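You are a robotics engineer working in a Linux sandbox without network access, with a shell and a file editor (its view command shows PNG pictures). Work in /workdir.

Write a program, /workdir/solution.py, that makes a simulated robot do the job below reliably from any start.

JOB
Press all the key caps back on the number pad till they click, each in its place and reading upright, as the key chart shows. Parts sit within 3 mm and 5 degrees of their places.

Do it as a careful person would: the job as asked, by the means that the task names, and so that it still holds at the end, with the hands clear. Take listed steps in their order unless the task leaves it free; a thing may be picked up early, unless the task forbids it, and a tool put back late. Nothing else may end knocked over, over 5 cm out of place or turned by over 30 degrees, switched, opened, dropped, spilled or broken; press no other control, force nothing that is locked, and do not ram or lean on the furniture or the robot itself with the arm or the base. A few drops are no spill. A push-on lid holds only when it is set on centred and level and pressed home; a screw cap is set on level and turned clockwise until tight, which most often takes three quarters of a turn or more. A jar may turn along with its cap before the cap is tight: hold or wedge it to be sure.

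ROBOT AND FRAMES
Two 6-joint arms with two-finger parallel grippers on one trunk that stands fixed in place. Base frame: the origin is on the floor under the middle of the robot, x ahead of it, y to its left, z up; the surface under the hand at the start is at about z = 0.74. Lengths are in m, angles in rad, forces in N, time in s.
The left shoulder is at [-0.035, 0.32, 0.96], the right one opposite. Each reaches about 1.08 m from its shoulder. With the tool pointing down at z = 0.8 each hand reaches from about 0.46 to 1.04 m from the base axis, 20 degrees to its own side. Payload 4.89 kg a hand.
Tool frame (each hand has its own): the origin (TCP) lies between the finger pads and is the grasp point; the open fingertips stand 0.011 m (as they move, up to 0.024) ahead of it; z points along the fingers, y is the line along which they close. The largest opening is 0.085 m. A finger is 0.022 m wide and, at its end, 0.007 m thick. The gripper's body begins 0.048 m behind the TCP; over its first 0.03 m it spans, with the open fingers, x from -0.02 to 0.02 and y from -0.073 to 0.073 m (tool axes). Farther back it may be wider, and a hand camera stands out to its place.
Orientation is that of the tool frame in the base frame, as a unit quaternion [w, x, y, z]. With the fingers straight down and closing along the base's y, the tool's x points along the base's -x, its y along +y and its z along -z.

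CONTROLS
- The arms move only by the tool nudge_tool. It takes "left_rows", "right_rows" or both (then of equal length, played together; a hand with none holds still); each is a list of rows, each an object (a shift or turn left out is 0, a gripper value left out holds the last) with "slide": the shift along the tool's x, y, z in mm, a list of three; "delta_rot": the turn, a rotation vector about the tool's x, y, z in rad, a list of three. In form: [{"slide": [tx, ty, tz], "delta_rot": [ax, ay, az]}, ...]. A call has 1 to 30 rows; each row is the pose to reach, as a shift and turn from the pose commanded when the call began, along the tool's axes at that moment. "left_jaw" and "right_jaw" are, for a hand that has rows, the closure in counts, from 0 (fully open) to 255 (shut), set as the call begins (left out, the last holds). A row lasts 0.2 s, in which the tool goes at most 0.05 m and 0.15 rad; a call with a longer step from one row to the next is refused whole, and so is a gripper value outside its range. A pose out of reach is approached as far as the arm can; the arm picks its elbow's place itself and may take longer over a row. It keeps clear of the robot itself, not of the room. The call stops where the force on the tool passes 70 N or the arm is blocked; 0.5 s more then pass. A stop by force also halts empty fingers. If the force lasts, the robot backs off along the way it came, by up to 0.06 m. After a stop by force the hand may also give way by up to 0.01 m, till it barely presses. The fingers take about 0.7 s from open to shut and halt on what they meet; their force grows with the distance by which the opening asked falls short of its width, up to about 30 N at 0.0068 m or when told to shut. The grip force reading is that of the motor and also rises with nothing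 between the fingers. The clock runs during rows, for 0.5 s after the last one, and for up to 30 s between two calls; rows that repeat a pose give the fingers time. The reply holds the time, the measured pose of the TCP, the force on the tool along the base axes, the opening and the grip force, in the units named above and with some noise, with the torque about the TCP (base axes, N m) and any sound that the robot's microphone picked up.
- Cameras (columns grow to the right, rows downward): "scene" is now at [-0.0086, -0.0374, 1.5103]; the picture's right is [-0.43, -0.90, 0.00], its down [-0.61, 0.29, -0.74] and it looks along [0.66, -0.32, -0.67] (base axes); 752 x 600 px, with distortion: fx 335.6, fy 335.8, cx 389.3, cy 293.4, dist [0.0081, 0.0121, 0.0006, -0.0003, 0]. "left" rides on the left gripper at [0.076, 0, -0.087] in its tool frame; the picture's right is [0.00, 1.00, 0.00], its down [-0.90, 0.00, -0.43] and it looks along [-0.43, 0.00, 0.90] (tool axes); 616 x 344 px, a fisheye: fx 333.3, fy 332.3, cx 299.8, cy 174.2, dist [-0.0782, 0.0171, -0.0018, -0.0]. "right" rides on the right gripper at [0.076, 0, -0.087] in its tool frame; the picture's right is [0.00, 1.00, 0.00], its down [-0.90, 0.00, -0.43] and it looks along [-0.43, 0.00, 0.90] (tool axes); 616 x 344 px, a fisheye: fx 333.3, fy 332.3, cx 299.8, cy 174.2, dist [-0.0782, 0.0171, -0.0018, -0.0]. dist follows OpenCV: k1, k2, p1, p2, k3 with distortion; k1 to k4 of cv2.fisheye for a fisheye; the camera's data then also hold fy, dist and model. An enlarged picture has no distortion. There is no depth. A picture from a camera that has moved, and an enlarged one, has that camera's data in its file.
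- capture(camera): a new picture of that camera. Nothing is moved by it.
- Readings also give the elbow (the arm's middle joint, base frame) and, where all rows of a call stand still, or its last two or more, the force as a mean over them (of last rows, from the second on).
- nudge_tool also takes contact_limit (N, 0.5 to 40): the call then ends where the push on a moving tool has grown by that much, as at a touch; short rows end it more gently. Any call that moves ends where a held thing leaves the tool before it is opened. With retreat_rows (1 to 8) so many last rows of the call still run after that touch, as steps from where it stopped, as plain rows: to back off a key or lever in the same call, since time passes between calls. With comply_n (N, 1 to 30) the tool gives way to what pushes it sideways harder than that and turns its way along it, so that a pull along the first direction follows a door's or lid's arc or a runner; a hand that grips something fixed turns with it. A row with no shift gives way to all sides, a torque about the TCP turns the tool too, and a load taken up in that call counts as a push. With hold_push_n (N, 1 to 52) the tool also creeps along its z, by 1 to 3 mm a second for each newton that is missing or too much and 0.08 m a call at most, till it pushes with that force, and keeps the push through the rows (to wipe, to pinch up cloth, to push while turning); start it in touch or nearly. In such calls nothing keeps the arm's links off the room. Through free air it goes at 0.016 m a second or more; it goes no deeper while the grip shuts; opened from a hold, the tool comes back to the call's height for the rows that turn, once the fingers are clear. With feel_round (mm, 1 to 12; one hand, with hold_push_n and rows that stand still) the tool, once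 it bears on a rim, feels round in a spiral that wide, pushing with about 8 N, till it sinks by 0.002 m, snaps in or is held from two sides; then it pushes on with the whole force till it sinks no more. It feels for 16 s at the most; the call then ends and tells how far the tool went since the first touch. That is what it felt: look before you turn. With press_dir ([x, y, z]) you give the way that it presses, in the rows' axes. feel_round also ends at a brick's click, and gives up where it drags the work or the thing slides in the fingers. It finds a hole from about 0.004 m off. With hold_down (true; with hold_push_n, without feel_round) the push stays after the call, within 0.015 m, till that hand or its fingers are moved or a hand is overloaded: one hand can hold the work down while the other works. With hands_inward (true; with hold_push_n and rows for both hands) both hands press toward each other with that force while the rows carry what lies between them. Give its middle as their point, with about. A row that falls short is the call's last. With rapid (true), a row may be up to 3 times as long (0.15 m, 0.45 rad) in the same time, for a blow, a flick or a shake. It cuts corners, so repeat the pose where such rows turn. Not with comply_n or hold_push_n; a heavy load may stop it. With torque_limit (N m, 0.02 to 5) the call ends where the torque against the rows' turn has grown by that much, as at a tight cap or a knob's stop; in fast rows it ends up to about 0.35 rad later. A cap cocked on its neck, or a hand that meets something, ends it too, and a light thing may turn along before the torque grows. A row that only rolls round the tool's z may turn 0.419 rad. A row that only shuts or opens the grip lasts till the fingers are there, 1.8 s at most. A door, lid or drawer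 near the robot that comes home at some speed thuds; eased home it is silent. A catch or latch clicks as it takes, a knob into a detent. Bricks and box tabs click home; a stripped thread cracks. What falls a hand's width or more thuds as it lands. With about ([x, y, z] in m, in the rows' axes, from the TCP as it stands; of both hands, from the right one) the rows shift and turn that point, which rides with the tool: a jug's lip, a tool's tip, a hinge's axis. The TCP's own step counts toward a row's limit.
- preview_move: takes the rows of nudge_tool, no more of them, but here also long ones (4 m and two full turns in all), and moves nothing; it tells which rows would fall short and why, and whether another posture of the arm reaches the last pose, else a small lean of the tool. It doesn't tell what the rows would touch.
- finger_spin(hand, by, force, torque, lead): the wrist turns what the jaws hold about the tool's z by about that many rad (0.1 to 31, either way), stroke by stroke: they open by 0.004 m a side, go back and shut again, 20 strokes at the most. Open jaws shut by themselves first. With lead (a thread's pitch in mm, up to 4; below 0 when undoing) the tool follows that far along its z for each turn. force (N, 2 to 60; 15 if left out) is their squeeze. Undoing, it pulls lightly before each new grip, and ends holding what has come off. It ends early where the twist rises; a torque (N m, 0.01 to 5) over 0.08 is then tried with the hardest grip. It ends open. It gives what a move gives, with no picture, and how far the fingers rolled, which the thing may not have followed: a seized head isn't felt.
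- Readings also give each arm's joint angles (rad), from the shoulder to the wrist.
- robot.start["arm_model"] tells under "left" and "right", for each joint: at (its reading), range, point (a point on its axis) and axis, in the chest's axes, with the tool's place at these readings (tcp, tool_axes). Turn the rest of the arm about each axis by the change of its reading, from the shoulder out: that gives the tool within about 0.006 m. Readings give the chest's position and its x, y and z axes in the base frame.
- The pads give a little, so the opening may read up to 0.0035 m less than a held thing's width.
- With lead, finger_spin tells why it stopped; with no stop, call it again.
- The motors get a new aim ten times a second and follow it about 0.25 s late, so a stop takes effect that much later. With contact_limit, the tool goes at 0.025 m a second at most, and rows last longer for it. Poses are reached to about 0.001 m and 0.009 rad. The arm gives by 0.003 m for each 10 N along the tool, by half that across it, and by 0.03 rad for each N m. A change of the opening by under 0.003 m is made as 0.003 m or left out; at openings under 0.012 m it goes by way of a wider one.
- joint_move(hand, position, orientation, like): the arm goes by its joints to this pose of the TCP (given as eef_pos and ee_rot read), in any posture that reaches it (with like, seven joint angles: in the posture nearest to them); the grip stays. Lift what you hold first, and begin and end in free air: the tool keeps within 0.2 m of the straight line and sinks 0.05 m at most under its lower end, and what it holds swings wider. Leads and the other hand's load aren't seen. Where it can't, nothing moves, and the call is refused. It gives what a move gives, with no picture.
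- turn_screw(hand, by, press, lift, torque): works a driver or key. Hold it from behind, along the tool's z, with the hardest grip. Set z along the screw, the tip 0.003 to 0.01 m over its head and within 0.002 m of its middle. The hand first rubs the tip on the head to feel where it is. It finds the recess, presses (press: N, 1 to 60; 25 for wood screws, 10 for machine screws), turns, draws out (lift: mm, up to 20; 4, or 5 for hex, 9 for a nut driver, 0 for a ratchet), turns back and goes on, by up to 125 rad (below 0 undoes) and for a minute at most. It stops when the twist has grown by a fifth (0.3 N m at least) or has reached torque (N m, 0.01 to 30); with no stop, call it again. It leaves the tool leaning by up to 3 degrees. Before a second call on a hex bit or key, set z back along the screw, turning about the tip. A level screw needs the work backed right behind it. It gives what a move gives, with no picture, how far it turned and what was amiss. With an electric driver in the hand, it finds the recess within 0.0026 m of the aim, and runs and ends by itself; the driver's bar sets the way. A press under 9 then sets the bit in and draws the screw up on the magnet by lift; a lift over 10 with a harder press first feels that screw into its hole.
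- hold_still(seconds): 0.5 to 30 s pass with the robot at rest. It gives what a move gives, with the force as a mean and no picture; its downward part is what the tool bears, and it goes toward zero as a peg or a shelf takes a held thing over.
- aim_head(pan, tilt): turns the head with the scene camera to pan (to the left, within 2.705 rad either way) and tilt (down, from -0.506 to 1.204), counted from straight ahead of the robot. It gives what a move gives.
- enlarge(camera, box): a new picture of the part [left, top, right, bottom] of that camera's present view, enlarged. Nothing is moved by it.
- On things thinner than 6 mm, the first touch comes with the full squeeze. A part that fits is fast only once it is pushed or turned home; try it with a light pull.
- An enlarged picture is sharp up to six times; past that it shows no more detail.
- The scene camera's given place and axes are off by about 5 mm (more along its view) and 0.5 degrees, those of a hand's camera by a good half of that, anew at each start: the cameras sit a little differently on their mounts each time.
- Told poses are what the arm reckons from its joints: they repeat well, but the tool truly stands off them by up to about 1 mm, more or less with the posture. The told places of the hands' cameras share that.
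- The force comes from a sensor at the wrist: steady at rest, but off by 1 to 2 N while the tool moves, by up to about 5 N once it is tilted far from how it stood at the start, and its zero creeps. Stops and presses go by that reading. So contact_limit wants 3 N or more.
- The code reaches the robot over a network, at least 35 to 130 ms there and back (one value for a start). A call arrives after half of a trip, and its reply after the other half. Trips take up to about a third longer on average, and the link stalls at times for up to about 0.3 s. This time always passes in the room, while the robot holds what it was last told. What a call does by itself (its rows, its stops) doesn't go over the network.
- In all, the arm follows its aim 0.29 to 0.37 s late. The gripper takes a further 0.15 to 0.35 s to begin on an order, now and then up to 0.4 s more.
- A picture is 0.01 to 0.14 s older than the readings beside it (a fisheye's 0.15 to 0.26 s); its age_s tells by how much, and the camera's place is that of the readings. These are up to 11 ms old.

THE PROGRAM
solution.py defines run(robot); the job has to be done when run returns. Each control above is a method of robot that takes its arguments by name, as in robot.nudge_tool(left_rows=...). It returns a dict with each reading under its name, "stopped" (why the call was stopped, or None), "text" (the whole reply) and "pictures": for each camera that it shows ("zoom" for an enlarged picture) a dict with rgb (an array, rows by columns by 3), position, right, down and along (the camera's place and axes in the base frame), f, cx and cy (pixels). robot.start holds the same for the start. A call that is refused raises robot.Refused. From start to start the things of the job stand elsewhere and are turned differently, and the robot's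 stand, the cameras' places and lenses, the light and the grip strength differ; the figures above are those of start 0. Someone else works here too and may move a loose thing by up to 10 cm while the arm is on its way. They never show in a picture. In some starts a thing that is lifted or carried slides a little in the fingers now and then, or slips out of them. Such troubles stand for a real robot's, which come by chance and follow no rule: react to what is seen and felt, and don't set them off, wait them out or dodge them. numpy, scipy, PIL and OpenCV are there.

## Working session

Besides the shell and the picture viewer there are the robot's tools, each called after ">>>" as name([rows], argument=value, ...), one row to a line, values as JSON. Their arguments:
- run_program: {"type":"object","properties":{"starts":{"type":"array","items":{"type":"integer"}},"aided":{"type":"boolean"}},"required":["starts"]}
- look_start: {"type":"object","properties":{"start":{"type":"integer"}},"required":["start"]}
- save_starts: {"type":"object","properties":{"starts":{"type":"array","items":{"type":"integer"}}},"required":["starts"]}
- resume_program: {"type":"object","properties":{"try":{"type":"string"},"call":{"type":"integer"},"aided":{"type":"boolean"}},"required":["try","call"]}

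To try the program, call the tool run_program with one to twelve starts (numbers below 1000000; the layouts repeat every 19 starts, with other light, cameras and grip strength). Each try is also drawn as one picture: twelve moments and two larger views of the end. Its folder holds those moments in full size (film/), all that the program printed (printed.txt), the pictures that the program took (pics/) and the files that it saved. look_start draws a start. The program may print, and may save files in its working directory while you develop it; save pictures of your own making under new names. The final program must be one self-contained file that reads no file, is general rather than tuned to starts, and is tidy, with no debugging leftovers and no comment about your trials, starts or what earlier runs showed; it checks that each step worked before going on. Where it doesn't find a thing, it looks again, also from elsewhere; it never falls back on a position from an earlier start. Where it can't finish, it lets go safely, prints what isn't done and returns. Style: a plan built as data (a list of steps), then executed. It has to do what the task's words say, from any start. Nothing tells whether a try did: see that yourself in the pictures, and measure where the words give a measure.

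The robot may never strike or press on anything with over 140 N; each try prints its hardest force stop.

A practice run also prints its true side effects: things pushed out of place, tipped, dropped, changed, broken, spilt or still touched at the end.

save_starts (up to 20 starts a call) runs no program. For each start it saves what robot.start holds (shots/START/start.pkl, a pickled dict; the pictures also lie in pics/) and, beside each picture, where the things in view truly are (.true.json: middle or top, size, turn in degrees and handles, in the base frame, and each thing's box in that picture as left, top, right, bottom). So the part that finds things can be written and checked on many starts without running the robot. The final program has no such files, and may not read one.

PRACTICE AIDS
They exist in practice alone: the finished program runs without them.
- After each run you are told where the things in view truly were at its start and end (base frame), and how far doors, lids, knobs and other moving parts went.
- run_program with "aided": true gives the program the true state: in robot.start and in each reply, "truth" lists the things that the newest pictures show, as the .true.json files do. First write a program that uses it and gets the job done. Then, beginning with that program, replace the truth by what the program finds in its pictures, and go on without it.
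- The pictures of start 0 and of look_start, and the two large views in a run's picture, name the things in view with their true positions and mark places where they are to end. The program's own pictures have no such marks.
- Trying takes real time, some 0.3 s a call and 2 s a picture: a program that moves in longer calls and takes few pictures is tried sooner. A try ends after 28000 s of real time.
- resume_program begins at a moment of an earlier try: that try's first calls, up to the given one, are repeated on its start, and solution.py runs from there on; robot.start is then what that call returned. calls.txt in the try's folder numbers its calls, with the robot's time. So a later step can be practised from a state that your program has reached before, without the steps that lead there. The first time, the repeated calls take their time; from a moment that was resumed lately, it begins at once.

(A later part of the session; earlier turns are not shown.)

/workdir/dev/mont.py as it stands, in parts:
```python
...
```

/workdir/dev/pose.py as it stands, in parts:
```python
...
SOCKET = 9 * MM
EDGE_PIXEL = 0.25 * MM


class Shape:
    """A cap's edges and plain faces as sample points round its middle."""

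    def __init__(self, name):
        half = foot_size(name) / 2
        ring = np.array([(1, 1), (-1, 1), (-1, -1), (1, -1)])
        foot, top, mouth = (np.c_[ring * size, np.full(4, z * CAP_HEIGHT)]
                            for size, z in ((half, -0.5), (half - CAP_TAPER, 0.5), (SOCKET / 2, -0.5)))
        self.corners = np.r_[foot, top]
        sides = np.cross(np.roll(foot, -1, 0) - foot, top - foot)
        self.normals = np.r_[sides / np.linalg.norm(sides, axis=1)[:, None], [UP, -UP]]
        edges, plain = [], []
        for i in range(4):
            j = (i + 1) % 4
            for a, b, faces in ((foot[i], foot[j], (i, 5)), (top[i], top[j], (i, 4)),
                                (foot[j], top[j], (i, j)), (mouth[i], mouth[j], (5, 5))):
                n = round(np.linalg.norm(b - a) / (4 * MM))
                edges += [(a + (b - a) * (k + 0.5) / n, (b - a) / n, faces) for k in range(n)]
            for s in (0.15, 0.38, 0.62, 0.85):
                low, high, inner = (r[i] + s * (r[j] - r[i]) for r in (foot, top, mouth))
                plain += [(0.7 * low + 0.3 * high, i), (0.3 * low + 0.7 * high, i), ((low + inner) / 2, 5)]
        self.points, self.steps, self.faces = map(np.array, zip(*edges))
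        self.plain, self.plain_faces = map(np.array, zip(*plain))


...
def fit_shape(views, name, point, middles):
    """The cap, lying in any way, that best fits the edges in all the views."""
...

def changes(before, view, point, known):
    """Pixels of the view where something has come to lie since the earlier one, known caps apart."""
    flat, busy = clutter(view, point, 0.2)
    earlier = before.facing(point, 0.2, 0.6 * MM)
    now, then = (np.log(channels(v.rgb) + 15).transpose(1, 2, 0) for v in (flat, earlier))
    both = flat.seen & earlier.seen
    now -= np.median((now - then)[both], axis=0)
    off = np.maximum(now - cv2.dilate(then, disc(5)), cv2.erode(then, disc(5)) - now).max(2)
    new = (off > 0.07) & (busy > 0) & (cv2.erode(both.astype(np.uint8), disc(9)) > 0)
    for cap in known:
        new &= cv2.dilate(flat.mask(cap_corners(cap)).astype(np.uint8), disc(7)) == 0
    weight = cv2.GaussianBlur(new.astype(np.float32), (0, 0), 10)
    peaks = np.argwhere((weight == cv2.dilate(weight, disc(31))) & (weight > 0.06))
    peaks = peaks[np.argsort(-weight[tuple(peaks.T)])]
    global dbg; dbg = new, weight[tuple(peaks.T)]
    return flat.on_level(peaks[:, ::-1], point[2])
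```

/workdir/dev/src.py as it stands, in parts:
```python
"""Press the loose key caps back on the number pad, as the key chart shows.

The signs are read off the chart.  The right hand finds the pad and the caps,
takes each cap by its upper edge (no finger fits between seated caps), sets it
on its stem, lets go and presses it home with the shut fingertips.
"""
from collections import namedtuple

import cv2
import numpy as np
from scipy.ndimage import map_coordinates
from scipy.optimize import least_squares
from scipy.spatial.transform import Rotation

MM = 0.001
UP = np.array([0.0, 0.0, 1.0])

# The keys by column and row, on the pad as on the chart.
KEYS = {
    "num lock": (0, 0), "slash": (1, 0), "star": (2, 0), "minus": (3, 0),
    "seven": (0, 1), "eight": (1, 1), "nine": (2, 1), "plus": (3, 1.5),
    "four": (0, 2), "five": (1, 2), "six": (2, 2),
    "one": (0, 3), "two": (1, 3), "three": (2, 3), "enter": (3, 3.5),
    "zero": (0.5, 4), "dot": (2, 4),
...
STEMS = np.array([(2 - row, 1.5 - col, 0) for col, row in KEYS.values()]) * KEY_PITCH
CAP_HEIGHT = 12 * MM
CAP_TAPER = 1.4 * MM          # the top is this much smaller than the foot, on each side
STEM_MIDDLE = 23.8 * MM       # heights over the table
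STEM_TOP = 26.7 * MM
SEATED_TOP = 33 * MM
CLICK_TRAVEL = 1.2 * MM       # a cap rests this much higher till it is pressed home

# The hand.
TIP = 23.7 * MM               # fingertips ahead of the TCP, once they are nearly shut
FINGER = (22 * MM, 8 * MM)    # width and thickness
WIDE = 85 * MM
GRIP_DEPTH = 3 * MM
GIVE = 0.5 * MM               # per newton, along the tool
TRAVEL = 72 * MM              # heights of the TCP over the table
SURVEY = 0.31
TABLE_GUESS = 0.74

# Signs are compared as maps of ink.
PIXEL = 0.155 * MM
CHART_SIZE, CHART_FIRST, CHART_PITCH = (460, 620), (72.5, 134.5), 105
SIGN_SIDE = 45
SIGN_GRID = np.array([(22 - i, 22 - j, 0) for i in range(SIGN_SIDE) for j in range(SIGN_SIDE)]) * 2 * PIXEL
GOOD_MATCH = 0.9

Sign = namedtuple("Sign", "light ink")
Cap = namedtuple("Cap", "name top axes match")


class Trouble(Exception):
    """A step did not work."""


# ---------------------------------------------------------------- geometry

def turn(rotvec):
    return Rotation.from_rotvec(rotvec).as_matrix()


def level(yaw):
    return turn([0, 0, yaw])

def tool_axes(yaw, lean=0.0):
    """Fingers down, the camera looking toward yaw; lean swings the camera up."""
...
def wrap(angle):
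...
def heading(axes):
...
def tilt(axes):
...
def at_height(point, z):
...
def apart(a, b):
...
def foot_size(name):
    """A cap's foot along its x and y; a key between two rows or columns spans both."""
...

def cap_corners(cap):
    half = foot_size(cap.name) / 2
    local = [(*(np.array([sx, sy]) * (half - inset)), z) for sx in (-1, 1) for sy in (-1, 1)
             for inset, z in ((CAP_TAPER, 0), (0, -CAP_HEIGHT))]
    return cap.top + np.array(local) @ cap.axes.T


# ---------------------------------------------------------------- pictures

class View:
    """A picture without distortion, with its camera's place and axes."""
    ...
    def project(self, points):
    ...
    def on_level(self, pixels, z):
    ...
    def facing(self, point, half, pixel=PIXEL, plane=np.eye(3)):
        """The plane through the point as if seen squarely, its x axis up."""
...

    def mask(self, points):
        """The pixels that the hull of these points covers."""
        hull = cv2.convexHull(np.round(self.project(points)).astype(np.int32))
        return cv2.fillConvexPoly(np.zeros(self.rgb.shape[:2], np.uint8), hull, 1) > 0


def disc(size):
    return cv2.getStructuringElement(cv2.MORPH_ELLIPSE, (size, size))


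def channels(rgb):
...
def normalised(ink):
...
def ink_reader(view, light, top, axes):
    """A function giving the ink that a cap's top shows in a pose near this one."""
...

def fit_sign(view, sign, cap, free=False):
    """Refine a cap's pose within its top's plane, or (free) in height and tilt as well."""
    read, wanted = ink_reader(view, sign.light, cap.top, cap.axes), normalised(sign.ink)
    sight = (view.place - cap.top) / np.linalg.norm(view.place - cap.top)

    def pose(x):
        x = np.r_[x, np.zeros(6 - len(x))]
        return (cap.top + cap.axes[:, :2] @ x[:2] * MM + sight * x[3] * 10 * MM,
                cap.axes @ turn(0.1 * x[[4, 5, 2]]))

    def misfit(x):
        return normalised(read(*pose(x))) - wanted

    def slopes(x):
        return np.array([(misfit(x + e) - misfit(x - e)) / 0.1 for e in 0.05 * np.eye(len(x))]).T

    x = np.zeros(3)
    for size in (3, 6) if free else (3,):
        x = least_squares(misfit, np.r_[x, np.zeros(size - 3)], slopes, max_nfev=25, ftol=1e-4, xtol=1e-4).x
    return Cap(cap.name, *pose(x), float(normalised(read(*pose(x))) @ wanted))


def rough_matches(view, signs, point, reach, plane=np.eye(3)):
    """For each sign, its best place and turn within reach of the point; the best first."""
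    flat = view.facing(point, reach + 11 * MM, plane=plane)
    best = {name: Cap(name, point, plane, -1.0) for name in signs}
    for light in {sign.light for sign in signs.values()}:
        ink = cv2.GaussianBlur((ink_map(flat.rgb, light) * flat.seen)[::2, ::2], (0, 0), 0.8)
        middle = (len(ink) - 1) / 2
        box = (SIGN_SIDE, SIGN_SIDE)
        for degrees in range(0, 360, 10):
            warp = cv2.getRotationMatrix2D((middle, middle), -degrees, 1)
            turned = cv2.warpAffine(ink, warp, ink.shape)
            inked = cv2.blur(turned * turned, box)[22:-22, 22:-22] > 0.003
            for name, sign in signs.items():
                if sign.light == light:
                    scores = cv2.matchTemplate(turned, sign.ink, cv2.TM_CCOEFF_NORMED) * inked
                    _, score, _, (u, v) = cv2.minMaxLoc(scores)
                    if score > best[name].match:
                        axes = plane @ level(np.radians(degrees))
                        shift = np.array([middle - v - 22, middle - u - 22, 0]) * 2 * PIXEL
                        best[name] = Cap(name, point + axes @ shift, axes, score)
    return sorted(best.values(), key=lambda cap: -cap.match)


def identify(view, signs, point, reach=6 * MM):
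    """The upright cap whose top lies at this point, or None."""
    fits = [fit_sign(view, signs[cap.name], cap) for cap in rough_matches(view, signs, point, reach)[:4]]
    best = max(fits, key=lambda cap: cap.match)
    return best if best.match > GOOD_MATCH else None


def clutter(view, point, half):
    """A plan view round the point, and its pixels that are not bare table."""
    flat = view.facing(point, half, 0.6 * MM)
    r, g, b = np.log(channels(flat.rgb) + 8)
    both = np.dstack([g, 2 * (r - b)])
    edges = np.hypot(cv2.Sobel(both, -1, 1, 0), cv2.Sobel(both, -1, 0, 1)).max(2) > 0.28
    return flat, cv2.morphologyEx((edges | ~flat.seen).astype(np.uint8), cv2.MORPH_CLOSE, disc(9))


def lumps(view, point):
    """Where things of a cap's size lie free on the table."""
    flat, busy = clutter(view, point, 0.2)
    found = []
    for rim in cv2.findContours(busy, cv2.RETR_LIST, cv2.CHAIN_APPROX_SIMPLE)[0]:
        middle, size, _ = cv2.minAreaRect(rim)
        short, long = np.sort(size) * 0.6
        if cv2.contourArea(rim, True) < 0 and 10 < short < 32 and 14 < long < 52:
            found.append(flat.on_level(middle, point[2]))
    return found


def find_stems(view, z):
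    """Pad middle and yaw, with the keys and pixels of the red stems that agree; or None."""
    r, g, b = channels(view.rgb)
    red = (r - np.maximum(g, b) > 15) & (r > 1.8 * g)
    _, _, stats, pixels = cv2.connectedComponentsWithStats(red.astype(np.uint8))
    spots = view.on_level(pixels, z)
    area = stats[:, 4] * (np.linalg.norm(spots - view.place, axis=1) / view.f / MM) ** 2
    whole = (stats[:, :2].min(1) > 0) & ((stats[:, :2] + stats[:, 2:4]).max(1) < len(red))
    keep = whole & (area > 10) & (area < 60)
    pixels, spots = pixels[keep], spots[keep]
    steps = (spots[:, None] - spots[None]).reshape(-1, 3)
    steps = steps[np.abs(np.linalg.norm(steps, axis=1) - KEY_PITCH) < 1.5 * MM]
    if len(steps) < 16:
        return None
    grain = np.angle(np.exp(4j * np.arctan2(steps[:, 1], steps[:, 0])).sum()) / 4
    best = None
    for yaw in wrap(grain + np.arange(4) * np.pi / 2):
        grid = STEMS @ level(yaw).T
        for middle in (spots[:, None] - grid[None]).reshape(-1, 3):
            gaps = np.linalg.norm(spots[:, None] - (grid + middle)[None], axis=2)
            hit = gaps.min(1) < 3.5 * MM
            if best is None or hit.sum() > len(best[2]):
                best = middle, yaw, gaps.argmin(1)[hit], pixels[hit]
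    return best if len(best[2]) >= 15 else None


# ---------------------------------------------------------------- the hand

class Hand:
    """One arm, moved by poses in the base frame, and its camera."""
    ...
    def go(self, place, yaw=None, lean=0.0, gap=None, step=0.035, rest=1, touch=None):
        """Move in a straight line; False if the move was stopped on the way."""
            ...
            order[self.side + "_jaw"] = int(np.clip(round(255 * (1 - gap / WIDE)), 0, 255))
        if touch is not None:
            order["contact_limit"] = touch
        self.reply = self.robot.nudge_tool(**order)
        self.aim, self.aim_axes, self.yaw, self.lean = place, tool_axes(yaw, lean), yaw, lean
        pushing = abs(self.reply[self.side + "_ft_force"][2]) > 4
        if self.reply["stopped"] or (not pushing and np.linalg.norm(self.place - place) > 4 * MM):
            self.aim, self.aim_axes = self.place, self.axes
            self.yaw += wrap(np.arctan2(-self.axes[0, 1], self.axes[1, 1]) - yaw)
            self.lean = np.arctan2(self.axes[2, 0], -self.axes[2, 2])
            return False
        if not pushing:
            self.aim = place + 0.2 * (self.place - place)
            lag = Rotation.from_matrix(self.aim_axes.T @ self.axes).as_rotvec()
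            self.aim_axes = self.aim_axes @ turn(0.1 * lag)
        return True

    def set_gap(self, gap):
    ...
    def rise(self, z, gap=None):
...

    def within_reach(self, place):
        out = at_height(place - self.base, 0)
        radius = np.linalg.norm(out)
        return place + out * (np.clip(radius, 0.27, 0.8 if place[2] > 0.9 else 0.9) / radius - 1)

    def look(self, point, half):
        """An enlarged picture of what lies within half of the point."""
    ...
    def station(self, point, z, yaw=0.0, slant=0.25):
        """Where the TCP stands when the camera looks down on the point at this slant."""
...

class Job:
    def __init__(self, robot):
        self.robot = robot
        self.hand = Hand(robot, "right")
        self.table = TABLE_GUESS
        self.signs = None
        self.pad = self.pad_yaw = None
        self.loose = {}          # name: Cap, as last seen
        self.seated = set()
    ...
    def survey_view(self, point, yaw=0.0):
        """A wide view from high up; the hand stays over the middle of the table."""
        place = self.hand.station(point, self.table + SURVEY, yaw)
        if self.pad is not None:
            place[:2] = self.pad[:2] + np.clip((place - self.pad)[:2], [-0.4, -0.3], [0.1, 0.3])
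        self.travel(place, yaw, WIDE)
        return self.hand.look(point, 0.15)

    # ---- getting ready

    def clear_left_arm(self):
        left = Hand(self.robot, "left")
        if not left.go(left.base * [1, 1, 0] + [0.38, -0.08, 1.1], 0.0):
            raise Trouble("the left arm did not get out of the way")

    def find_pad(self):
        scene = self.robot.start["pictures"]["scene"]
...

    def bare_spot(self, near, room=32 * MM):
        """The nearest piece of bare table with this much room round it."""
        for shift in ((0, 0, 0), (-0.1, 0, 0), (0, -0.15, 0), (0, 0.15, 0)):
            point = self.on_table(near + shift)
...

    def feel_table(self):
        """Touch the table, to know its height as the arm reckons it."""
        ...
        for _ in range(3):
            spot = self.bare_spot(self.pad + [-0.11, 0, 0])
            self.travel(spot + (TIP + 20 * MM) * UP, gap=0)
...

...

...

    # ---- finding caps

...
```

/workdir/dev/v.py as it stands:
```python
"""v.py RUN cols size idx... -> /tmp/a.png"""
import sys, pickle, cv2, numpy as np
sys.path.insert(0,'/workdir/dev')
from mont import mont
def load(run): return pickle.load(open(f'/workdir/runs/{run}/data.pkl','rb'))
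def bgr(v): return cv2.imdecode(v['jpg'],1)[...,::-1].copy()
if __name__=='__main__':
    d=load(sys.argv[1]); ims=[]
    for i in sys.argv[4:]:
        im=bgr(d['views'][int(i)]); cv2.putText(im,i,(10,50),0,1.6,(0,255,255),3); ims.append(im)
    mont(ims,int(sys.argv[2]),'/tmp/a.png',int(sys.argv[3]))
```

```bash
cd /workdir && cp dev/src.py dev/src_v1.py && cat > dev/edit1.py <<'E'
import re
s = open('/workdir/dev/src_v1.py').read()
def rep(a, b, n=1):
    global s
    assert s.count(a) >= 1, a
    s = s.replace(a, b, n)
def between(a, b, new):
    global s
    i = s.index(a); j = s.index(b, i) if b else len(s)
    s = s[:i] + new + s[j:]

between('"""Press the loose', 'MM = 0.001', '''"""Press the loose key caps back on the number pad, as the key chart shows.

The signs are read off the chart.  The right hand finds the pad and the caps,
takes each cap by its upper edge (no finger fits between seated caps), sets it
on its stem, lets go and presses it home with the shut fingertips.  A cap that
has moved or fallen is looked for, stood on its foot again and taken anew.
"""
from collections import namedtuple

import cv2
import numpy as np
from numpy.lib.stride_tricks import sliding_window_view
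from scipy.ndimage import map_coordinates
from scipy.optimize import least_squares
from scipy.spatial import cKDTree
from scipy.spatial.transform import Rotation

''')
between('CAP_HEIGHT = 12', 'class Trouble', '''CAP_HEIGHT = 12 * MM
CAP_TAPER = 1.4 * MM          # the top is this much smaller than the foot, on each side
SOCKET = 9 * MM               # width of the funnel under a cap
BODY_SIZE = np.array([128, 92]) * MM
BODY_MIDDLE = np.array([4, 0, 0]) * MM
BODY_TOP = 16 * MM            # heights over the table
STEM_MIDDLE = 23.8 * MM
STEM_TOP = 26.7 * MM
SEATED_TOP = 33 * MM
SWITCH = ((14 * MM, 21 * MM), (4.5 * MM, STEM_TOP))     # width and top of housing and stem
CLICK_TRAVEL = 1.2 * MM       # a cap rests this much higher till it is pressed home

# The hand.
TIP = 23.7 * MM               # fingertips ahead of the TCP, once they are nearly shut
FINGER = (22 * MM, 8 * MM)    # width and thickness
WIDE = 85 * MM
PLAY = 3.5 * MM               # between an open finger and the cap
EDGE_GRIP, FIRM_GRIP = 3 * MM, 7 * MM
TIPPING = 1.12                # the hand leans this far to tip a cap over
GIVE = 0.5 * MM               # per newton, along the tool
TRAVEL = 72 * MM              # heights of the TCP over the table
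SURVEY = 0.31
TABLE_GUESS = 0.74

# The parts of the table that are looked over, from the pad.
TILES = [(x, y, 0) for x in (0, -0.17, -0.34, 0.14) for y in (0, 0.19, -0.19, 0.38, -0.38)]

# Signs are compared as maps of ink.
PIXEL = 0.155 * MM
PLAN_PIXEL = 0.6 * MM
CHART_SIZE, CHART_FIRST, CHART_PITCH = (460, 620), (72.5, 134.5), 105
SIGN_SIDE = 45
SIGN_GRID = np.array([(22 - i, 22 - j, 0) for i in range(SIGN_SIDE) for j in range(SIGN_SIDE)]) * 2 * PIXEL
GOOD_SIGN, GOOD_SHAPE = 0.9, 0.45

Sign = namedtuple("Sign", "light ink")
Cap = namedtuple("Cap", "name top axes match")
Grip = namedtuple("Grip", "place yaw width depth")


''')
rep('''    """A step did not work."""
''', '''    """A step did not work."""


class Lost(Trouble):
    """A cap is nowhere to be seen."""
''')
between('def cap_corners', '# ---------------------------------------------------------------- pictures', '''def solid(top, axes, size, height=0.0, taper=0.0):
    """Points that fill a block, given the middle of its top and the size of its foot."""
    x, y, z = (np.linspace(0, 1, int(np.ceil(side / (2.5 * MM))) + 1) for side in (*size, height))
    grid = np.stack(np.meshgrid(x - 0.5, y - 0.5, z), -1).reshape(-1, 3)
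    sides = size - 2 * taper * (1 - grid[:, 2:])
    return top + np.c_[grid[:, :2] * sides, -grid[:, 2] * height] @ axes.T


def cap_points(cap):
    return solid(cap.top, cap.axes, foot_size(cap.name), CAP_HEIGHT, CAP_TAPER)


def under_fingers(points, grip):
    """Which of the points lie in the way of the fingers as they come down and shut."""
    local = np.abs((points - grip.place) @ level(grip.yaw))
    return (local[:, 0] < FINGER[0] / 2 + MM) & (local[:, 1] < grip.width / 2 + PLAY + FINGER[1])


def grip_on(points, obstacles, yaw, shift, depth):
    """The grip on these points that goes this deep, or as deep as the obstacles allow."""
    local = points @ level(yaw)
    middle = (local.min(0) + local.max(0)) / 2 + [shift, 0, 0]
    top = local[np.abs(local[:, 0] - middle[0]) < FINGER[0] / 2, 2].max()
    grip = Grip(level(yaw) @ middle, yaw, np.ptp(local[:, 1]), depth)
    tips = max(top - depth, obstacles[under_fingers(obstacles, grip), 2].max(initial=0) + 0.4 * MM)
    return grip._replace(place=at_height(grip.place, tips + TIP), depth=top - tips)


def tipping(foot_up):
    """The lean of the hand that brings a held cap most nearly upright, and the tilt that is left."""
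    leans = np.linspace(0, TIPPING, 15)
    ups = [(tool_axes(0, lean) @ foot_up)[2] for lean in leans]
    if ups[0] < -0.8:
        return TIPPING, np.arccos(ups[-1])
    return leans[np.argmax(ups)], np.arccos(min(max(ups), 1))


''')
between('def fit_sign', 'def rough_matches', '''def fit_sign(view, sign, cap):
    """Refine a cap's pose within the plane of its top."""
    read, wanted = ink_reader(view, sign.light, cap.top, cap.axes), normalised(sign.ink)

    def pose(x):
        return cap.top + cap.axes[:, :2] @ x[:2] * MM, cap.axes @ level(0.1 * x[2])

    def misfit(x):
        return normalised(read(*pose(x))) - wanted

    def slopes(x):
        return np.array([(misfit(x + e) - misfit(x - e)) / 0.1 for e in 0.05 * np.eye(3)]).T

    x = least_squares(misfit, np.zeros(3), slopes, max_nfev=25, ftol=1e-4, xtol=1e-4).x
    return Cap(cap.name, *pose(x), float(normalised(read(*pose(x))) @ wanted))


''')
rep('GOOD_MATCH else', 'GOOD_SIGN else')
rep('view.facing(point, half, 0.6 * MM)', 'view.facing(point, half, PLAN_PIXEL)')
rep('''        short, long = np.sort(size) * 0.6
''', '''        short, long = np.sort(size) * PLAN_PIXEL / MM
''')
rep('def find_stems', '''def changes(before, view, point, known):
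    """Where something other than the known caps has come to lie since the earlier view."""
    flat, busy = clutter(view, point, 0.2)
    earlier = before.facing(point, 0.2, PLAN_PIXEL)
    now, then = (np.log(channels(v.rgb) + 15).transpose(1, 2, 0) for v in (flat, earlier))
    both = cv2.erode((flat.seen & earlier.seen).astype(np.uint8), disc(21)) > 0
    if not both.any():
        return []
    now -= np.median((now - then)[both], axis=0)
    off = np.maximum(now - cv2.dilate(then, disc(5)), cv2.erode(then, disc(5)) - now).max(2)
    new = (off > 0.07) & (busy > 0) & both
    for cap in known:
        new &= ~flat.mask(cap_points(cap), 7)
    weight = cv2.GaussianBlur(new.astype(np.float32), (0, 0), 12)
    peaks = np.argwhere((weight == cv2.dilate(weight, disc(41))) & (weight > 0.1))
    return list(flat.on_level(peaks[np.argsort(-weight[tuple(peaks.T)])][:4, ::-1], point[2]))


def find_stems''')
between('    def mask(self, points):', 'def disc', '''    def mask(self, points, margin):
        """The pixels that the hull of these points covers."""
        hull = cv2.convexHull(np.round(self.project(points)).astype(np.int32))
        return cv2.dilate(cv2.fillConvexPoly(np.zeros(self.rgb.shape[:2], np.uint8), hull, 1), disc(margin)) > 0


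''')
p = open('/workdir/dev/pose.py').read()
p = p[p.index('class Shape'):p.index('def changes')].replace('EDGE_PIXEL', '0.25 * MM').replace("        self.corners = np.r_[foot, top]\n", "").replace('55 * MM', '65 * MM')
rep('# ---------------------------------------------------------------- the hand', '# ---------------------------------------------------------------- caps that lie anyhow\n\n' + p + '# ---------------------------------------------------------------- the hand')
rep('''            self.yaw += wrap(np.arctan2(-self.axes[0, 1], self.axes[1, 1]) - yaw)
''', '''            midway = yaw - swing[0] / 2
            self.yaw = midway + wrap(np.arctan2(-self.axes[0, 1], self.axes[1, 1]) - midway)
''')
rep('''    def within_reach(self''', '''    def settle(self, target, across, along):
        """Correct the pose till it is this close, sideways and in height: the joints stick."""
        for _ in range(5):
            miss = target - self.place
            if np.hypot(miss[0], miss[1]) < across and abs(miss[2]) < along:
                return
            if not self.go(self.aim + 0.6 * miss, rest=0, touch=5):
                return

    def to_tool(self, cap):
        return cap._replace(top=(cap.top - self.place) @ self.axes, axes=self.axes.T @ cap.axes)

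    def from_tool(self, cap):
        return cap._replace(top=self.place + self.axes @ cap.top, axes=self.axes @ cap.axes)

    def within_reach(self''')
open('/workdir/dev/head.py', 'w').write(s[:s.index('class Job:')])
ready = s[s.index('    # ---- getting ready'):s.index('    # ---- finding caps')]
open('/tmp/ready.py', 'w').write(ready)
E
python3 dev/edit1.py && cat > /tmp/j1.py <<'E'
class Job:
    def __init__(self, robot):
        self.robot = robot
        self.hand = Hand(robot, "right")
        self.table = TABLE_GUESS
        self.signs = None
        self.pad = self.pad_yaw = None
        self.loose = {}          # name: Cap, upright on the table where it was last seen
        self.seated = set()
        self.earlier = {}        # tile: a view of it, and the caps that were seated then
        self.holding = None      # the cap in the fingers as it lay, and the grip that took it
        self.bad_grips = []

    # ---- places

    def on_table(self, point, height=0.0):
        return at_height(point, self.table + height)

    def home(self, name):
        """The cap as it stands once it is pressed home."""
        axes = level(self.pad_yaw)
        return Cap(name, self.on_table(self.pad + axes @ STEMS[list(KEYS).index(name)], SEATED_TOP), axes, 1.0)

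    def over_pad(self, points):
        return (np.abs((points - self.pad) @ level(self.pad_yaw) - BODY_MIDDLE)[..., :2] < BODY_SIZE / 2).all(-1)

    def solids(self):
        """Points that fill the pad's body and the known caps."""
        axes = level(self.pad_yaw)
        body = solid(self.on_table(self.pad + axes @ BODY_MIDDLE, BODY_TOP), axes, BODY_SIZE, BODY_TOP)
        return np.concatenate([body, *map(cap_points, [*self.loose.values(), *map(self.home, self.seated)])])

    def switches(self):
        return np.concatenate([solid(self.on_table(cap.top, top), cap.axes, np.full(2, width))
                               for cap in map(self.home, KEYS) for width, top in SWITCH])

    def travel(self, place, yaw=0.0, gap=None):
        """Go there without sweeping low over anything; False if the hand was stopped."""
        hand = self.hand
        high = max(place[2], hand.aim[2], self.table + TRAVEL)
        if hand.aim[2] < high - 5 * MM and not hand.rise(high):
            return False
        if high - place[2] > 5 * MM and not hand.go(at_height(place, high), yaw, gap=gap, rest=0):
            return False
        return hand.go(place, yaw, gap=gap, rest=2)

    def survey_view(self, point):
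        """A wide view from high up; the hand stays over the middle of the table."""
        place = self.hand.station(point, self.table + SURVEY)
        if self.pad is not None:
            place[:2] = self.pad[:2] + np.clip((place - self.pad)[:2], [-0.4, -0.3], [0.1, 0.3])
        self.travel(place, gap=WIDE)
        return self.hand.look(point, 0.15)

E
cat > /tmp/j2.py <<'E'
    # ---- finding caps

    def note(self, cap):
        """Note a cap that stands upright on the table, in the place of any other noted there."""
        if not cap or cap.name in self.seated or self.over_pad(cap.top):
            return False
        self.loose = {name: other for name, other in self.loose.items() if apart(other.top, cap.top) > 12 * MM}
        self.loose[cap.name] = cap
        return True

    def look_over(self, tile):
        """Note the upright caps in one part of the table; returns where else something new lies."""
        point = self.on_table(self.pad + tile, CAP_HEIGHT / 2)
        view = self.survey_view(point)
        before, seated = self.earlier.setdefault(tile, (view, set(self.seated)))

        def new_things():
            return changes(before, view, point, [*self.loose.values(), *map(self.home, self.seated - seated)])

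        for spot in lumps(view, point) + new_things():
            if not self.over_pad(spot) and all(apart(spot, cap.top) > 8 * MM for cap in self.loose.values()):
                top = self.on_table(spot, CAP_HEIGHT)
                self.note(identify(self.hand.look(top, 0.05), self.signs, top, 12 * MM))
        return new_things()

    def survey(self):
        """Look over the whole table, tile by neighbouring tile."""
        for tile in sorted(TILES, key=lambda tile: (tile[0], tile[1] * (-1) ** round(tile[0] / 0.16))):
            self.look_over(tile)

    def remember_pad(self):
        tile = TILES[0]
        self.earlier[tile] = self.survey_view(self.on_table(self.pad + tile, CAP_HEIGHT / 2)), set(self.seated)

    def examine(self, spot):
        """Look at a spot from several sides; returns the cap there, if any, and the view from above."""
        hand, point = self.hand, self.on_table(spot, 26 * MM)
        views = []
        for offset in ((-0.06, 0.11, 0.19), (-0.13, 0, 0.19), (-0.06, -0.11, 0.19), (-0.03, 0, 0.19)):
            place = hand.within_reach(point + offset - tool_axes(0) @ hand.mount)
            self.travel(np.minimum(place, self.pad + [0.13, 1, 1]), gap=WIDE)
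            views.append(hand.look(self.on_table(spot, 18 * MM), 0.05))
        middles = point + np.mgrid[-18:19:2, -18:19:2, -20:21:2].reshape(3, -1).T * MM
        middles = middles[cKDTree(self.solids()).query(middles)[0] > 4 * MM]
        kinds = {foot_size(name).max(): name for name in KEYS if name not in self.seated}
        best = max((fit_shape(views, name, point, middles) for name in kinds.values()), key=lambda cap: cap.match)
        return best if best.match > GOOD_SHAPE else None, views[-1]

    def search(self, name):
        """Look for a cap, from the hand outward; caps that lie badly are put right on the way."""
        start, examined = self.hand.place, []
        for tile in sorted(TILES, key=lambda tile: apart(self.pad + tile, start)):
            for spot in self.look_over(tile):
                if name not in self.loose and sum(apart(spot, other) < 15 * MM for other in examined) < 2:
                    examined.append(spot)
                    cap, view = self.examine(spot)
                    if cap:
                        self.put_right(cap, view)
            if name in self.loose:
                return
        raise Lost("it was not found")

    def close_look(self, name):
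        """Stand over the cap and measure it; returns it with the view."""
        for _ in range(4):
            if name not in self.loose:
                self.search(name)
            last = self.loose.pop(name).top
            self.travel(self.hand.within_reach(self.on_table(last, TRAVEL)), gap=WIDE)
            view = self.hand.look(last, 0.04)
            rough = rough_matches(view, {name: self.signs[name]}, last, 25 * MM)[0]
            cap = identify(view, self.signs, rough.top)
            if self.note(cap) and cap.name == name and apart(cap.top, last) < 10 * MM:
                return self.loose.pop(name), view
        raise Trouble("it could not be measured")

    # ---- taking and putting down

    def grips(self, cap, view, yaws, shifts, depth):
        """The grips on this cap, each with a cost for what may be in its way."""
        points, obstacles = cap_points(cap), np.r_[self.solids(), self.switches()]
        obstacles = obstacles[np.linalg.norm(obstacles - cap.top, axis=1) < 0.07]
        flat, busy = clutter(view, self.on_table(cap.top, CAP_HEIGHT / 2), 40 * MM)
        things = flat.on_level(np.argwhere((busy > 0) & flat.seen & ~flat.mask(points, 11))[:, ::-1],
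                               self.table + CAP_HEIGHT / 2)
        things = things[~self.over_pad(things)]
        for yaw in wrap(np.asarray(yaws)):
            camera = cap.top + tool_axes(yaw) @ self.hand.mount
            if camera[0] < max(self.pad[0] + 0.1, cap.top[0] + 0.015):      # the chart stands behind the pad
                for shift in shifts:
                    grip = grip_on(points, obstacles, yaw, shift, depth)
                    failed = sum(apart(bad.place, grip.place) < 5 * MM and abs(np.sin(bad.yaw - yaw)) < 0.3
                                 for bad in self.bad_grips)
                    yield min(under_fingers(things, grip).sum() / 40, 3) + 4 * failed + 0.3 * abs(yaw), grip

    def edge_grip(self, cap, view):
        """The best square grip on an upright cap's upper edge, or None where there is no room."""
        options = []
        for cost, grip in self.grips(cap, view, heading(cap.axes) + np.arange(4) * np.pi / 2, [0], EDGE_GRIP):
            at_pad = wrap(self.pad_yaw + grip.yaw - heading(cap.axes))
            if grip.depth > 0.95 * EDGE_GRIP and cost < 7:
                options.append((cost + 2 * (abs(at_pad) > 2) + 0.6 * (grip.width > 0.025), grip))
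        return min(options, key=lambda option: option[0])[1] if options else None

    def firm_grip(self, cap, view):
        """The best grip on a cap that lies anyhow: deep, square on its faces and fit to tip it."""
        def cost(option):
            crowding, grip = option
            axes = tool_axes(grip.yaw).T @ cap.axes
            askew = np.arccos(min(np.abs(axes[1]).max(), 1))
            aside = apart(grip.place, cap.top - cap.axes[:, 2] * CAP_HEIGHT / 2)
            return (crowding - grip.depth / MM + 9 * askew + 0.2 * aside / MM + 2 * tipping(axes[:, 2])[1]
                    + 1.0 * (grip.width > 0.028))

        shifts = np.array([0, -3, 3, -6, 6, -10, 10]) * MM
        return min(self.grips(cap, view, np.radians(np.arange(0, 360, 3)), shifts, FIRM_GRIP), key=cost)[1]

    def take(self, cap, grip):
        """Shut the fingers on the cap; returns its pose in the tool's frame."""
        hand = self.hand
        self.bad_grips.append(grip)
        hand.set_gap(grip.width + 2 * PLAY)
        above = grip.place + (grip.depth + 5 * MM) * UP
        if not self.travel(at_height(above, max(above[2] + 8 * MM, self.table + TRAVEL)), grip.yaw):
            raise Trouble("the hand could not get over it")
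        if hand.go(above, step=0.02, touch=None if cap.match > GOOD_SIGN else 5) and hand.go(grip.place, step=2.5 * MM, touch=4):
            hand.settle(grip.place, 1.2 * MM, 0.5 * MM)
        if hand.place[2] - grip.place[2] > max(grip.depth / 2, 0.7 * MM):
            raise Trouble("the fingers met something beside it")
        hand.set_gap(0)
        if not 9 * MM < hand.gap < grip.width + MM:
            raise Trouble("the fingers did not shut on it")
        self.holding = cap, self.bad_grips.pop()
        held = hand.to_tool(cap)
        return held._replace(top=held.top - [0, (held.top - held.axes[:, 2] * CAP_HEIGHT / 2)[1], 0])

    def carry(self, place, yaw, lean=0.0):
        """Lift the held cap to this height and bring it there."""
        hand = self.hand
        if not (hand.rise(place[2]) and hand.go(place, yaw, rest=2)
                and (not lean or hand.go(place, lean=lean))) or hand.gap < 9 * MM:
            raise Trouble("it slipped out of the fingers")

    def release(self):
        hand = self.hand
        self.holding = None
        hand.set_gap(hand.gap + 8 * MM)
        hand.rise(max(self.table + TRAVEL, hand.aim[2] + 10 * MM))

    def let_go(self):
        """Put back whatever is still held, and lift the hand."""
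        hand = self.hand
        if self.holding and hand.gap > 9 * MM:
            cap, grip = self.holding
            if self.travel(grip.place + 10 * MM * UP, grip.yaw):
                hand.go(grip.place, step=1.5 * MM, touch=3)
            if hand.gap > 9 * MM and hand.place[2] < grip.place[2] + 12 * MM:
                self.release()
                self.note(cap if cap.match > GOOD_SIGN else None)
        self.holding = None
        hand.rise(self.table + TRAVEL + 20 * MM)

    def put_right(self, cap, view):
        """Bring a cap to a bare spot and tip it over there till it stands on its foot."""
        hand, yaw = self.hand, -np.pi / 2
        for _ in range(5):
            spot = self.bare_spot()
            held = self.take(cap, self.firm_grip(cap, view))
            lean = tipping(held.axes[:, 2])[0]
            points = np.r_[cap_points(held), [(-FINGER[0] / 2, 0, TIP), (FINGER[0] / 2, 0, TIP)]]
            clear = max(self.table + SEATED_TOP + points[:, 2].max(), hand.aim[2]) + 12 * MM
            points = points @ tool_axes(yaw, lean).T
            down = at_height(spot - points.mean(0), self.table + MM - points[:, 2].min())
            self.carry(at_height(down, clear), yaw, lean)
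            if not hand.go(down + 8 * MM * UP, lean=lean, step=0.015) and hand.gap < 9 * MM:
                raise Trouble("it slipped out of the fingers")
            hand.go(down, lean=lean, step=1.5 * MM, touch=3)
            self.release()
            cap, view = self.examine(spot)
            if not cap:
                raise Trouble("it rolled away")
            if tilt(cap.axes) < 0.3 and self.note(identify(view, self.signs, self.on_table(cap.top, CAP_HEIGHT))):
                return
        raise Trouble("it could not be stood on its foot")

    # ---- fitting one cap

    def in_fingers(self, held, sign):
        """Measure the held cap anew, in the tool's frame."""
        expected = self.hand.from_tool(held)
        view = self.hand.look(expected.top, 0.022)
        rough = rough_matches(view, {held.name: sign}, expected.top, 4 * MM, expected.axes)[0]
        cap = fit_sign(view, sign, rough)
        if cap.match < 0.7 or apart(cap.top, expected.top) > 1.6 * MM:
            raise Trouble("it slid in the fingers")
        return self.hand.to_tool(cap)

    def set_on_stem(self, held):
        """Lower the cap till the fingertips are level with the seated caps, and let go."""
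        hand, home = self.hand, self.home(held.name).top
        yaw = hand.yaw + wrap(self.pad_yaw - heading(tool_axes(hand.yaw) @ held.axes))
        foot = tool_axes(yaw) @ (held.top - CAP_HEIGHT * held.axes[:, 2])
        above = self.on_table(home, STEM_TOP + 1.5 * MM) - foot
        down = at_height(above, home[2] + TIP + 0.3 * MM)
        if hand.go(at_height(above, hand.aim[2]), yaw, rest=0) and hand.go(above, step=4 * MM, touch=5):
            hand.settle(above, 0.5 * MM, 1.0 * MM)
            hand.go(down + (hand.aim - hand.place) * [0.5, 0.5, 0], step=1.2 * MM, touch=4)
        if hand.gap < 9 * MM or hand.place[2] > down[2] + 1.8 * MM:
            raise Trouble("it did not go onto its stem")
        self.release()

    def bring(self, name):
        """Fetch the cap and leave it on its stem."""
        cap, view = self.close_look(name)
        grip = self.edge_grip(cap, view)
        if not grip:
            self.put_right(cap, view)
            raise Trouble("there was no room to take it")
        light = self.signs[name].light
        ink = ink_reader(view, light, cap.top, cap.axes)(cap.top, cap.axes)
        held = self.take(cap, grip)
        yaw = wrap(self.pad_yaw + grip.yaw - heading(cap.axes) + 0.3) - 0.3
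        self.carry(self.on_table(self.home(name).top, TRAVEL), yaw)
        self.set_on_stem(self.in_fingers(held, Sign(light, np.float32(ink).reshape(SIGN_SIDE, -1))))

    def turn_on_stem(self, name):
        """How far the cap is turned as it rests on its stem, or None if it is not there."""
        hand, top = self.hand, self.home(name).top + CLICK_TRAVEL * UP
        self.travel(self.on_table(top, TRAVEL + 12 * MM), hand.yaw, 45 * MM)
        cap = identify(hand.look(top, 0.025), self.signs, top, 4 * MM)
        if cap and cap.name == name and apart(cap.top, top) < 2 * MM:
            off = wrap(heading(cap.axes) - self.pad_yaw)
            if abs(off) < 0.35:
                return off
        return None

    def square_up(self, name):
        """Turn a resting cap square, by shutting the fingers on its upper edge."""
        hand, home = self.hand, self.home(name)
        quarters = round((hand.yaw - self.pad_yaw) / (np.pi / 2))
        place = home.top + (TIP + 0.2 * MM) * UP
        hand.go(place + 6 * MM * UP, self.pad_yaw + quarters * np.pi / 2,
                gap=foot_size(name)[1 - quarters % 2] + PLAY, rest=3)
        if hand.go(place, step=1.2 * MM, touch=3):
            hand.settle(place, 0.6 * MM, 0.3 * MM)
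        hand.set_gap(foot_size(name)[1 - quarters % 2] - 5 * MM)
        self.release()

    def press_home(self, name):
        hand, contact = self.hand, self.home(name).top + TIP * UP
        if not hand.go(contact + 9 * MM * UP, gap=0, rest=3):
            raise Trouble("the hand could not get over it")
        for force in (17, 26, 34):
            hand.go(contact - force * GIVE * UP, step=2 * MM)
            done = "snap" in hand.reply["text"] or hand.place[2] < contact[2] + 0.3 * MM
            hand.go(contact + 4 * MM * UP, rest=0)
            if done:
                return
        raise Trouble("it did not click")

    def seat(self, name):
        turned = None if name in self.loose else self.turn_on_stem(name)
        if turned is None:
            self.bring(name)
            turned = self.turn_on_stem(name)
        for _ in range(3):
            if turned is not None and abs(turned) > np.radians(2.5):
                self.square_up(name)
                turned = self.turn_on_stem(name)
        if turned is None:
            raise Trouble("it did not settle on its stem")
        self.press_home(name)
        self.seated.add(name)
        self.remember_pad()

    def fit_cap(self, name):
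        for _ in range(10):
            try:
                return self.seat(name)
            except (Trouble, self.robot.Refused) as trouble:
                reason = trouble
                self.let_go()
                if isinstance(trouble, Lost):
                    break
        print(f"{name}: {reason}")

    # ---- the end

    def check_pad(self):
        """Read every key on the pad; those not in place and upright count as not seated."""
        point = self.on_table(self.pad, SEATED_TOP)
        self.travel(self.hand.station(point, self.table + 0.12), gap=WIDE)
        view = self.hand.look(point, 0.06)
        for name in KEYS:
            top = self.home(name).top
            cap = identify(view, self.signs, top, 3 * MM)
            if not (cap and cap.name == name and apart(cap.top, top) < 3 * MM
                    and abs(wrap(heading(cap.axes) - self.pad_yaw)) < np.radians(5)):
                self.seated.discard(name)

    def missing(self):
        return [name for name in KEYS if name not in self.seated]

    def fit_the_rest(self):
        for name in self.missing():
            self.fit_cap(name)

    def stand_clear(self):
        self.let_go()
        self.hand.rise(self.table + 0.25, gap=WIDE)


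def run(robot):
    job = Job(robot)
    plan = [(job.clear_left_arm,), (job.find_pad,), (job.read_chart,), (job.feel_table,),
            (job.measure_pad,), (job.survey,),
            *((job.fit_cap, name) for name in KEYS),
            (job.check_pad,), (job.fit_the_rest,)]
    try:
        for step, *arguments in plan:
            step(*arguments)
    except (Trouble, robot.Refused) as trouble:
        print(f"Stopped: {trouble}")
    job.stand_clear()
    print("Not done: " + ", ".join(job.missing()) if job.missing() else "All key caps are pressed home.")
E
python3 - <<'E'
r=open('/tmp/ready.py').read()
i=r.index('    def bare_spot'); j=r.index('    def feel_table')
r=r[:i]+'''    def bare_spot(self):
        """A piece of bare table before or right of the pad, with room for the hand to lean."""
        for room in (32 * MM, 24 * MM):
            for shift in ((-0.14, 0, 0), (-0.1, -0.17, 0), (-0.14, 0.1, 0)):
                point = self.on_table(self.pad + shift)
                flat, busy = clutter(self.survey_view(point), point, 0.12)
                free = cv2.distanceTransform(np.pad(1 - busy, 1), cv2.DIST_L2, 5)[1:-1, 1:-1] * PLAN_PIXEL > room
                spots = flat.on_level(np.argwhere(free)[:, ::-1], self.table)
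                x, y, _ = (spots - self.pad).T
                spots = spots[(x < -0.12) | ((y < -0.09) & (x < 0.03))]
                if len(spots):
                    return spots[np.linalg.norm(spots - point, axis=1).argmin()]
        raise Trouble("no bare piece of table was found")

'''+r[j:]
r=r.replace("self.bare_spot(self.pad + [-0.11, 0, 0])","self.bare_spot()")
open('/workdir/dev/src.py','w').write(open('/workdir/dev/head.py').read()+open('/tmp/j1.py').read()+r+open('/tmp/j2.py').read())
E
cat > dev/tail.py <<'E'


# ================= development hooks =================
import functools, pickle, time as _time
SABOTAGE = 0.0
TWIST = 0.0
_log = open('log.txt', 'w'); _n = [0]; _views = []; _trace = []; _J = []
def L(*a): print(*a, file=_log, flush=True)
def _r(x, k=1): return np.round(np.asarray(x, float), k).tolist()
def _cap(c):
    if c is None: return None
    return (c.name, _r(c.top * 1000, 0), 'tilt', _r(np.degrees(tilt(c.axes)), 0), 'hd', _r(np.degrees(heading(c.axes)), 0), round(float(c.match), 2))
class _Spy:
    def __init__(s, r): s._r = r
    def __getattr__(s, k):
        v = getattr(s._r, k)
        if k in ('start', 'Refused'): return v
        def call(*a, **kw):
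            try: r = v(*a, **kw)
            except s._r.Refused as e: L('    ! REFUSED', k, e); raise
            _n[0] += 1
            ex = [l.replace('(right hand)', '')[:60] for l in r['text'].split('\n') if l.startswith(('heard', 'stopped'))]
            if ex and ex != ['heard: snap']: L('    !', _n[0], ex, r.get('right_eef_pos'), r.get('right_ft_force'))
            return r
        return call
def _wrap(cls, name, after):
    f = getattr(cls, name)
    @functools.wraps(f)
    def g(self, *a, **k):
        try: r = f(self, *a, **k)
        except Trouble as e:
            if not getattr(e, 'told', 0): L('  TROUBLE', name, e, 'call', _n[0], 'view', len(_views) - 1); e.told = 1
            raise
        if after: after(self, r, *a, **k)
        return r
    setattr(cls, name, g)
def _look(h, v, point, half):
    _views.append(dict(call=_n[0], f=v.f, centre=v.centre, place=v.place, axes=v.axes, point=point, half=half, tool=(h.place, h.axes), jpg=cv2.imencode('.jpg', v.rgb, [cv2.IMWRITE_JPEG_QUALITY, 93])[1]))
_wrap(Hand, 'look', _look)
_wrap(Hand, 'go', lambda h, r, place, *a, **k: _trace.append((_n[0], np.array(place), h.place, h.axes, h.yaw, h.reply[h.side + '_ft_force'], h.gap, r, k, 'snap' in h.reply['text'])))
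_wrap(Job, 'measure_pad', lambda j, r: L('pad', _r(j.pad * 1000), _r(np.degrees(j.pad_yaw), 2), 'table', _r(j.table * 1000), 'mount', _r(j.hand.mount * 1000), 'call', _n[0]))
_wrap(Job, 'survey', lambda j, r: L('survey', len(j.loose), min([round(c.match, 2) for c in j.loose.values()] or [0]), 'call', _n[0]))
_wrap(Job, 'look_over', lambda j, r, t: r and L('  new things', t[:2], [_r(x[:2] * 1000, 0) for x in r], 'call', _n[0]))
_wrap(Job, 'examine', lambda j, r, s: L('  examine', _r(s[:2] * 1000, 0), _cap(r[0]), 'call', _n[0], 'view', len(_views) - 1))
_wrap(Job, 'close_look', lambda j, r, n: L(_cap(r[0]), 'call', _n[0], 'view', len(_views) - 1))
_wrap(Job, 'firm_grip', lambda j, r, *a: L('  firm', _r(r.place * 1000, 0), 'yaw', _r(np.degrees(r.yaw), 0), 'w', _r(r.width * 1000), 'depth', _r(r.depth * 1000)))
_wrap(Job, 'take', lambda j, r, *a: L('  take', _r(r.top * 1000), 'gap', j.hand.gap, 'yaw', _r(np.degrees(j.hand.yaw), 0), 'lean', _r(np.degrees(tipping(r.axes[:, 2])), 0)))
_wrap(Job, 'in_fingers', lambda j, r, held, s: L('  held', _r((r.top - held.top) * 1000), _r(np.degrees(Rotation.from_matrix(r.axes @ held.axes.T).as_rotvec()[2])), round(r.match, 3), 'yaw', _r(np.degrees(j.hand.yaw), 0), 'view', len(_views) - 1))
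_wrap(Job, 'turn_on_stem', lambda j, r, n: L('  rest', r if r is None else _r(np.degrees(r)), 'view', len(_views) - 1))
_wrap(Job, 'square_up', lambda j, r, n: L('  squared', [t[6] for t in _trace[-4:]]))
_wrap(Job, 'press_home', lambda j, r, n: L('  pressed', [(_r((t[2][2] - TIP - j.home(n).top[2]) * 1000), t[5][2], t[9]) for t in _trace[-6:] if t[5][2] > 8 and apart(t[1], j.home(n).top) < 0.003]))
for _m in ('seat', 'bring', 'carry', 'set_on_stem', 'find_pad', 'read_chart', 'feel_table', 'put_right', 'search', 'bare_spot'): _wrap(Job, _m, None)
def _check(j, r):
    v = _views[-1]; view = View(cv2.imdecode(v['jpg'], 1), v['f'], v['centre'], v['place'], v['axes'])
    caps = [identify(view, j.signs, j.home(n).top, 3 * MM) for n in KEYS]
    L('final yaw', [c and _r(np.degrees(heading(c.axes) - j.pad_yaw)) for c in caps], 'off', max([_r(apart(c.top, j.home(c.name).top) * 1000) for c in caps if c] or [0]), 'match', min([round(c.match, 2) for c in caps if c] or [0]))
_wrap(Job, 'check_pad', _check)
_init = Job.__init__
def _init2(self, robot):
    _init(self, robot); _J.append(self); self.rng = np.random.default_rng(int(np.sum(robot.start['pictures']['scene']['rgb']))); self.dropped = set()
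Job.__init__ = _init2
_carry = Job.carry
def _carry2(self, place, yaw, lean=0.0):
    h = self.hand; name = self.holding[0].name
    if self.over_pad(place) and name not in self.dropped and self.rng.random() < SABOTAGE:
        self.dropped.add(name); h.rise(place[2]); start, y0 = h.aim.copy(), h.yaw
        u = (place - start) / np.linalg.norm(place - start); left = self.rng.uniform(0.02, 0.09)
        h.go(place - u * left, yaw * 0.9 + 0.1 * y0, lean=self.rng.uniform(0, 0.25), rest=0)
        h.go(place, yaw, gap=h.gap + 10 * MM, step=0.02); h.set_gap(0); L('  SABOTAGE drop')
    return _carry(self, place, yaw, lean)
Job.carry = _carry2
_set = Job.set_on_stem
def _set2(self, held):
    if self.rng.random() < TWIST:
        a = self.rng.choice([-1, 1]) * self.rng.uniform(4, 10); L('  SABOTAGE twist', round(a, 1)); held = held._replace(axes=held.axes @ level(np.radians(a)))
    return _set(self, held)
Job.set_on_stem = _set2
_run = run
def run(robot):
    t = _time.time()
    try: _run(_Spy(robot))
    finally:
        j = _J[0]; L('real time', int(_time.time() - t))
        pickle.dump(dict(views=_views, trace=_trace, signs={k: tuple(v) for k, v in (j.signs or {}).items()}, pad=j.pad, pad_yaw=j.pad_yaw, table=j.table, mount=(j.hand.mount, j.hand.mount_axes)), open('data.pkl', 'wb'))
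E
cat > dev/build.sh <<'E'
# build.sh [sabotage] [twist]
cd /workdir; cat dev/src.py dev/tail.py | sed "s/^SABOTAGE = .*/SABOTAGE = ${1:-0}/; s/^TWIST = .*/TWIST = ${2:-0}/" > solution.py; python3 -m py_compile solution.py
E
sh dev/build.sh 0.3 0.25; python3 -m pyflakes dev/src.py 2>&1 | head; wc dev/src.py
cat > dev/t8.py <<'E'
import sys; sys.path.insert(0,'/workdir/dev')
from src import *
from v import load
import pickle, time
class R: pass
for s in (1,11):
    d=load(f'013_start{s}'); r=R(); r.start=pickle.load(open(f'/workdir/shots/{s}/start.pkl','rb')); j=Job(r)
    j.pad,j.pad_yaw,j.table=d['pad'],d['pad_yaw'],d['table']
    def V(i):
        v=d['views'][i]; return View(cv2.imdecode(v['jpg'],1),v['f'],v['centre'],v['place'],v['axes'])
    for c in d['cases']:
        if c['truth']['tilt']==0 or c['name'] in ('six','four','one'): continue
        j.seated=c['seated']; views=[V(i) for i in c['views']]; p=np.array(c['truth']['centre']); t=time.time()
        point=j.on_table(p+[.008,-.01,0],.026); m=point+np.mgrid[-18:19:2,-18:19:2,-20:21:2].reshape(3,-1).T*MM
        m=m[cKDTree(j.solids()).query(m)[0]>4*MM]
        cap=fit_shape(views,c['name'],point,m); t1=time.time()-t; g=j.firm_grip(cap,views[2])
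        print(s,c['name'],round(cap.match,2),round(np.degrees(tilt(cap.axes))),c['truth']['tilt'],np.round((g.place-p)*1000),round(np.degrees(g.yaw)),round(g.width*1000),round(g.depth*1000,1),np.round(np.degrees(tipping((tool_axes(g.yaw).T@cap.axes)[:,2]))),round(t1,1),round(time.time()-t-t1,1))
E
cd dev; OMP_NUM_THREADS=1 python3 t8.py
```

```text
python3.13: No module named pyflakes
 1108  6633 53504 dev/src.py
1 minus 0.6 102 103 [ 1.  1. 30.] 18 17 7.0 [64. 93.] 4.5 0.5
1 plus 0.7 71 71 [-0.  2. 27.] 174 37 7.0 [64.  7.] 5.5 0.4
1 two 0.65 95 97 [-6.  1. 27.] 3 16 7.0 [64. 82.] 4.8 0.5
1 three 0.67 98 132 [-10. -30.  24.] 3 17 7.0 [64. 84.] 4.7 0.5
1 enter 0.62 46 45 [-1.  2. 32.] 69 41 7.0 [46. 14.] 6.8 0.7
1 zero 0.74 179 180 [-1.  1. 23.] 75 18 7.0 [ 64. 116.] 7.4 0.5
11 eight 0.73 178 180 [ 0. -1. 24.] -45 18 7.0 [ 64. 114.] 5.6 0.4
11 nine 0.62 156 155 [-3. -0. 28.] 18 20 7.0 [64. 93.] 5.2 0.7
11 plus 0.6 97 97 [-0. -0. 28.] 33 37 7.0 [64. 32.] 6.5 0.3
11 five 0.64 96 97 [ 0. -1. 28.] -120 19 7.0 [64. 32.] 3.9 0.3
11 two 0.69 150 151 [ 0.  1. 27.] 87 18 7.0 [64. 86.] 4.7 0.4
11 three 0.64 45 46 [-1.  0. 29.] -135 22 7.0 [46. 11.] 4.2 0.4
11 enter 0.71 96 97 [ 1.  2. 27.] 75 38 7.0 [64. 32.] 5.6 0.3
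11 zero 0.62 92 97 [ 1.  0. 26.] -93 37 7.0 [64. 28.] 5.5 0.3
```

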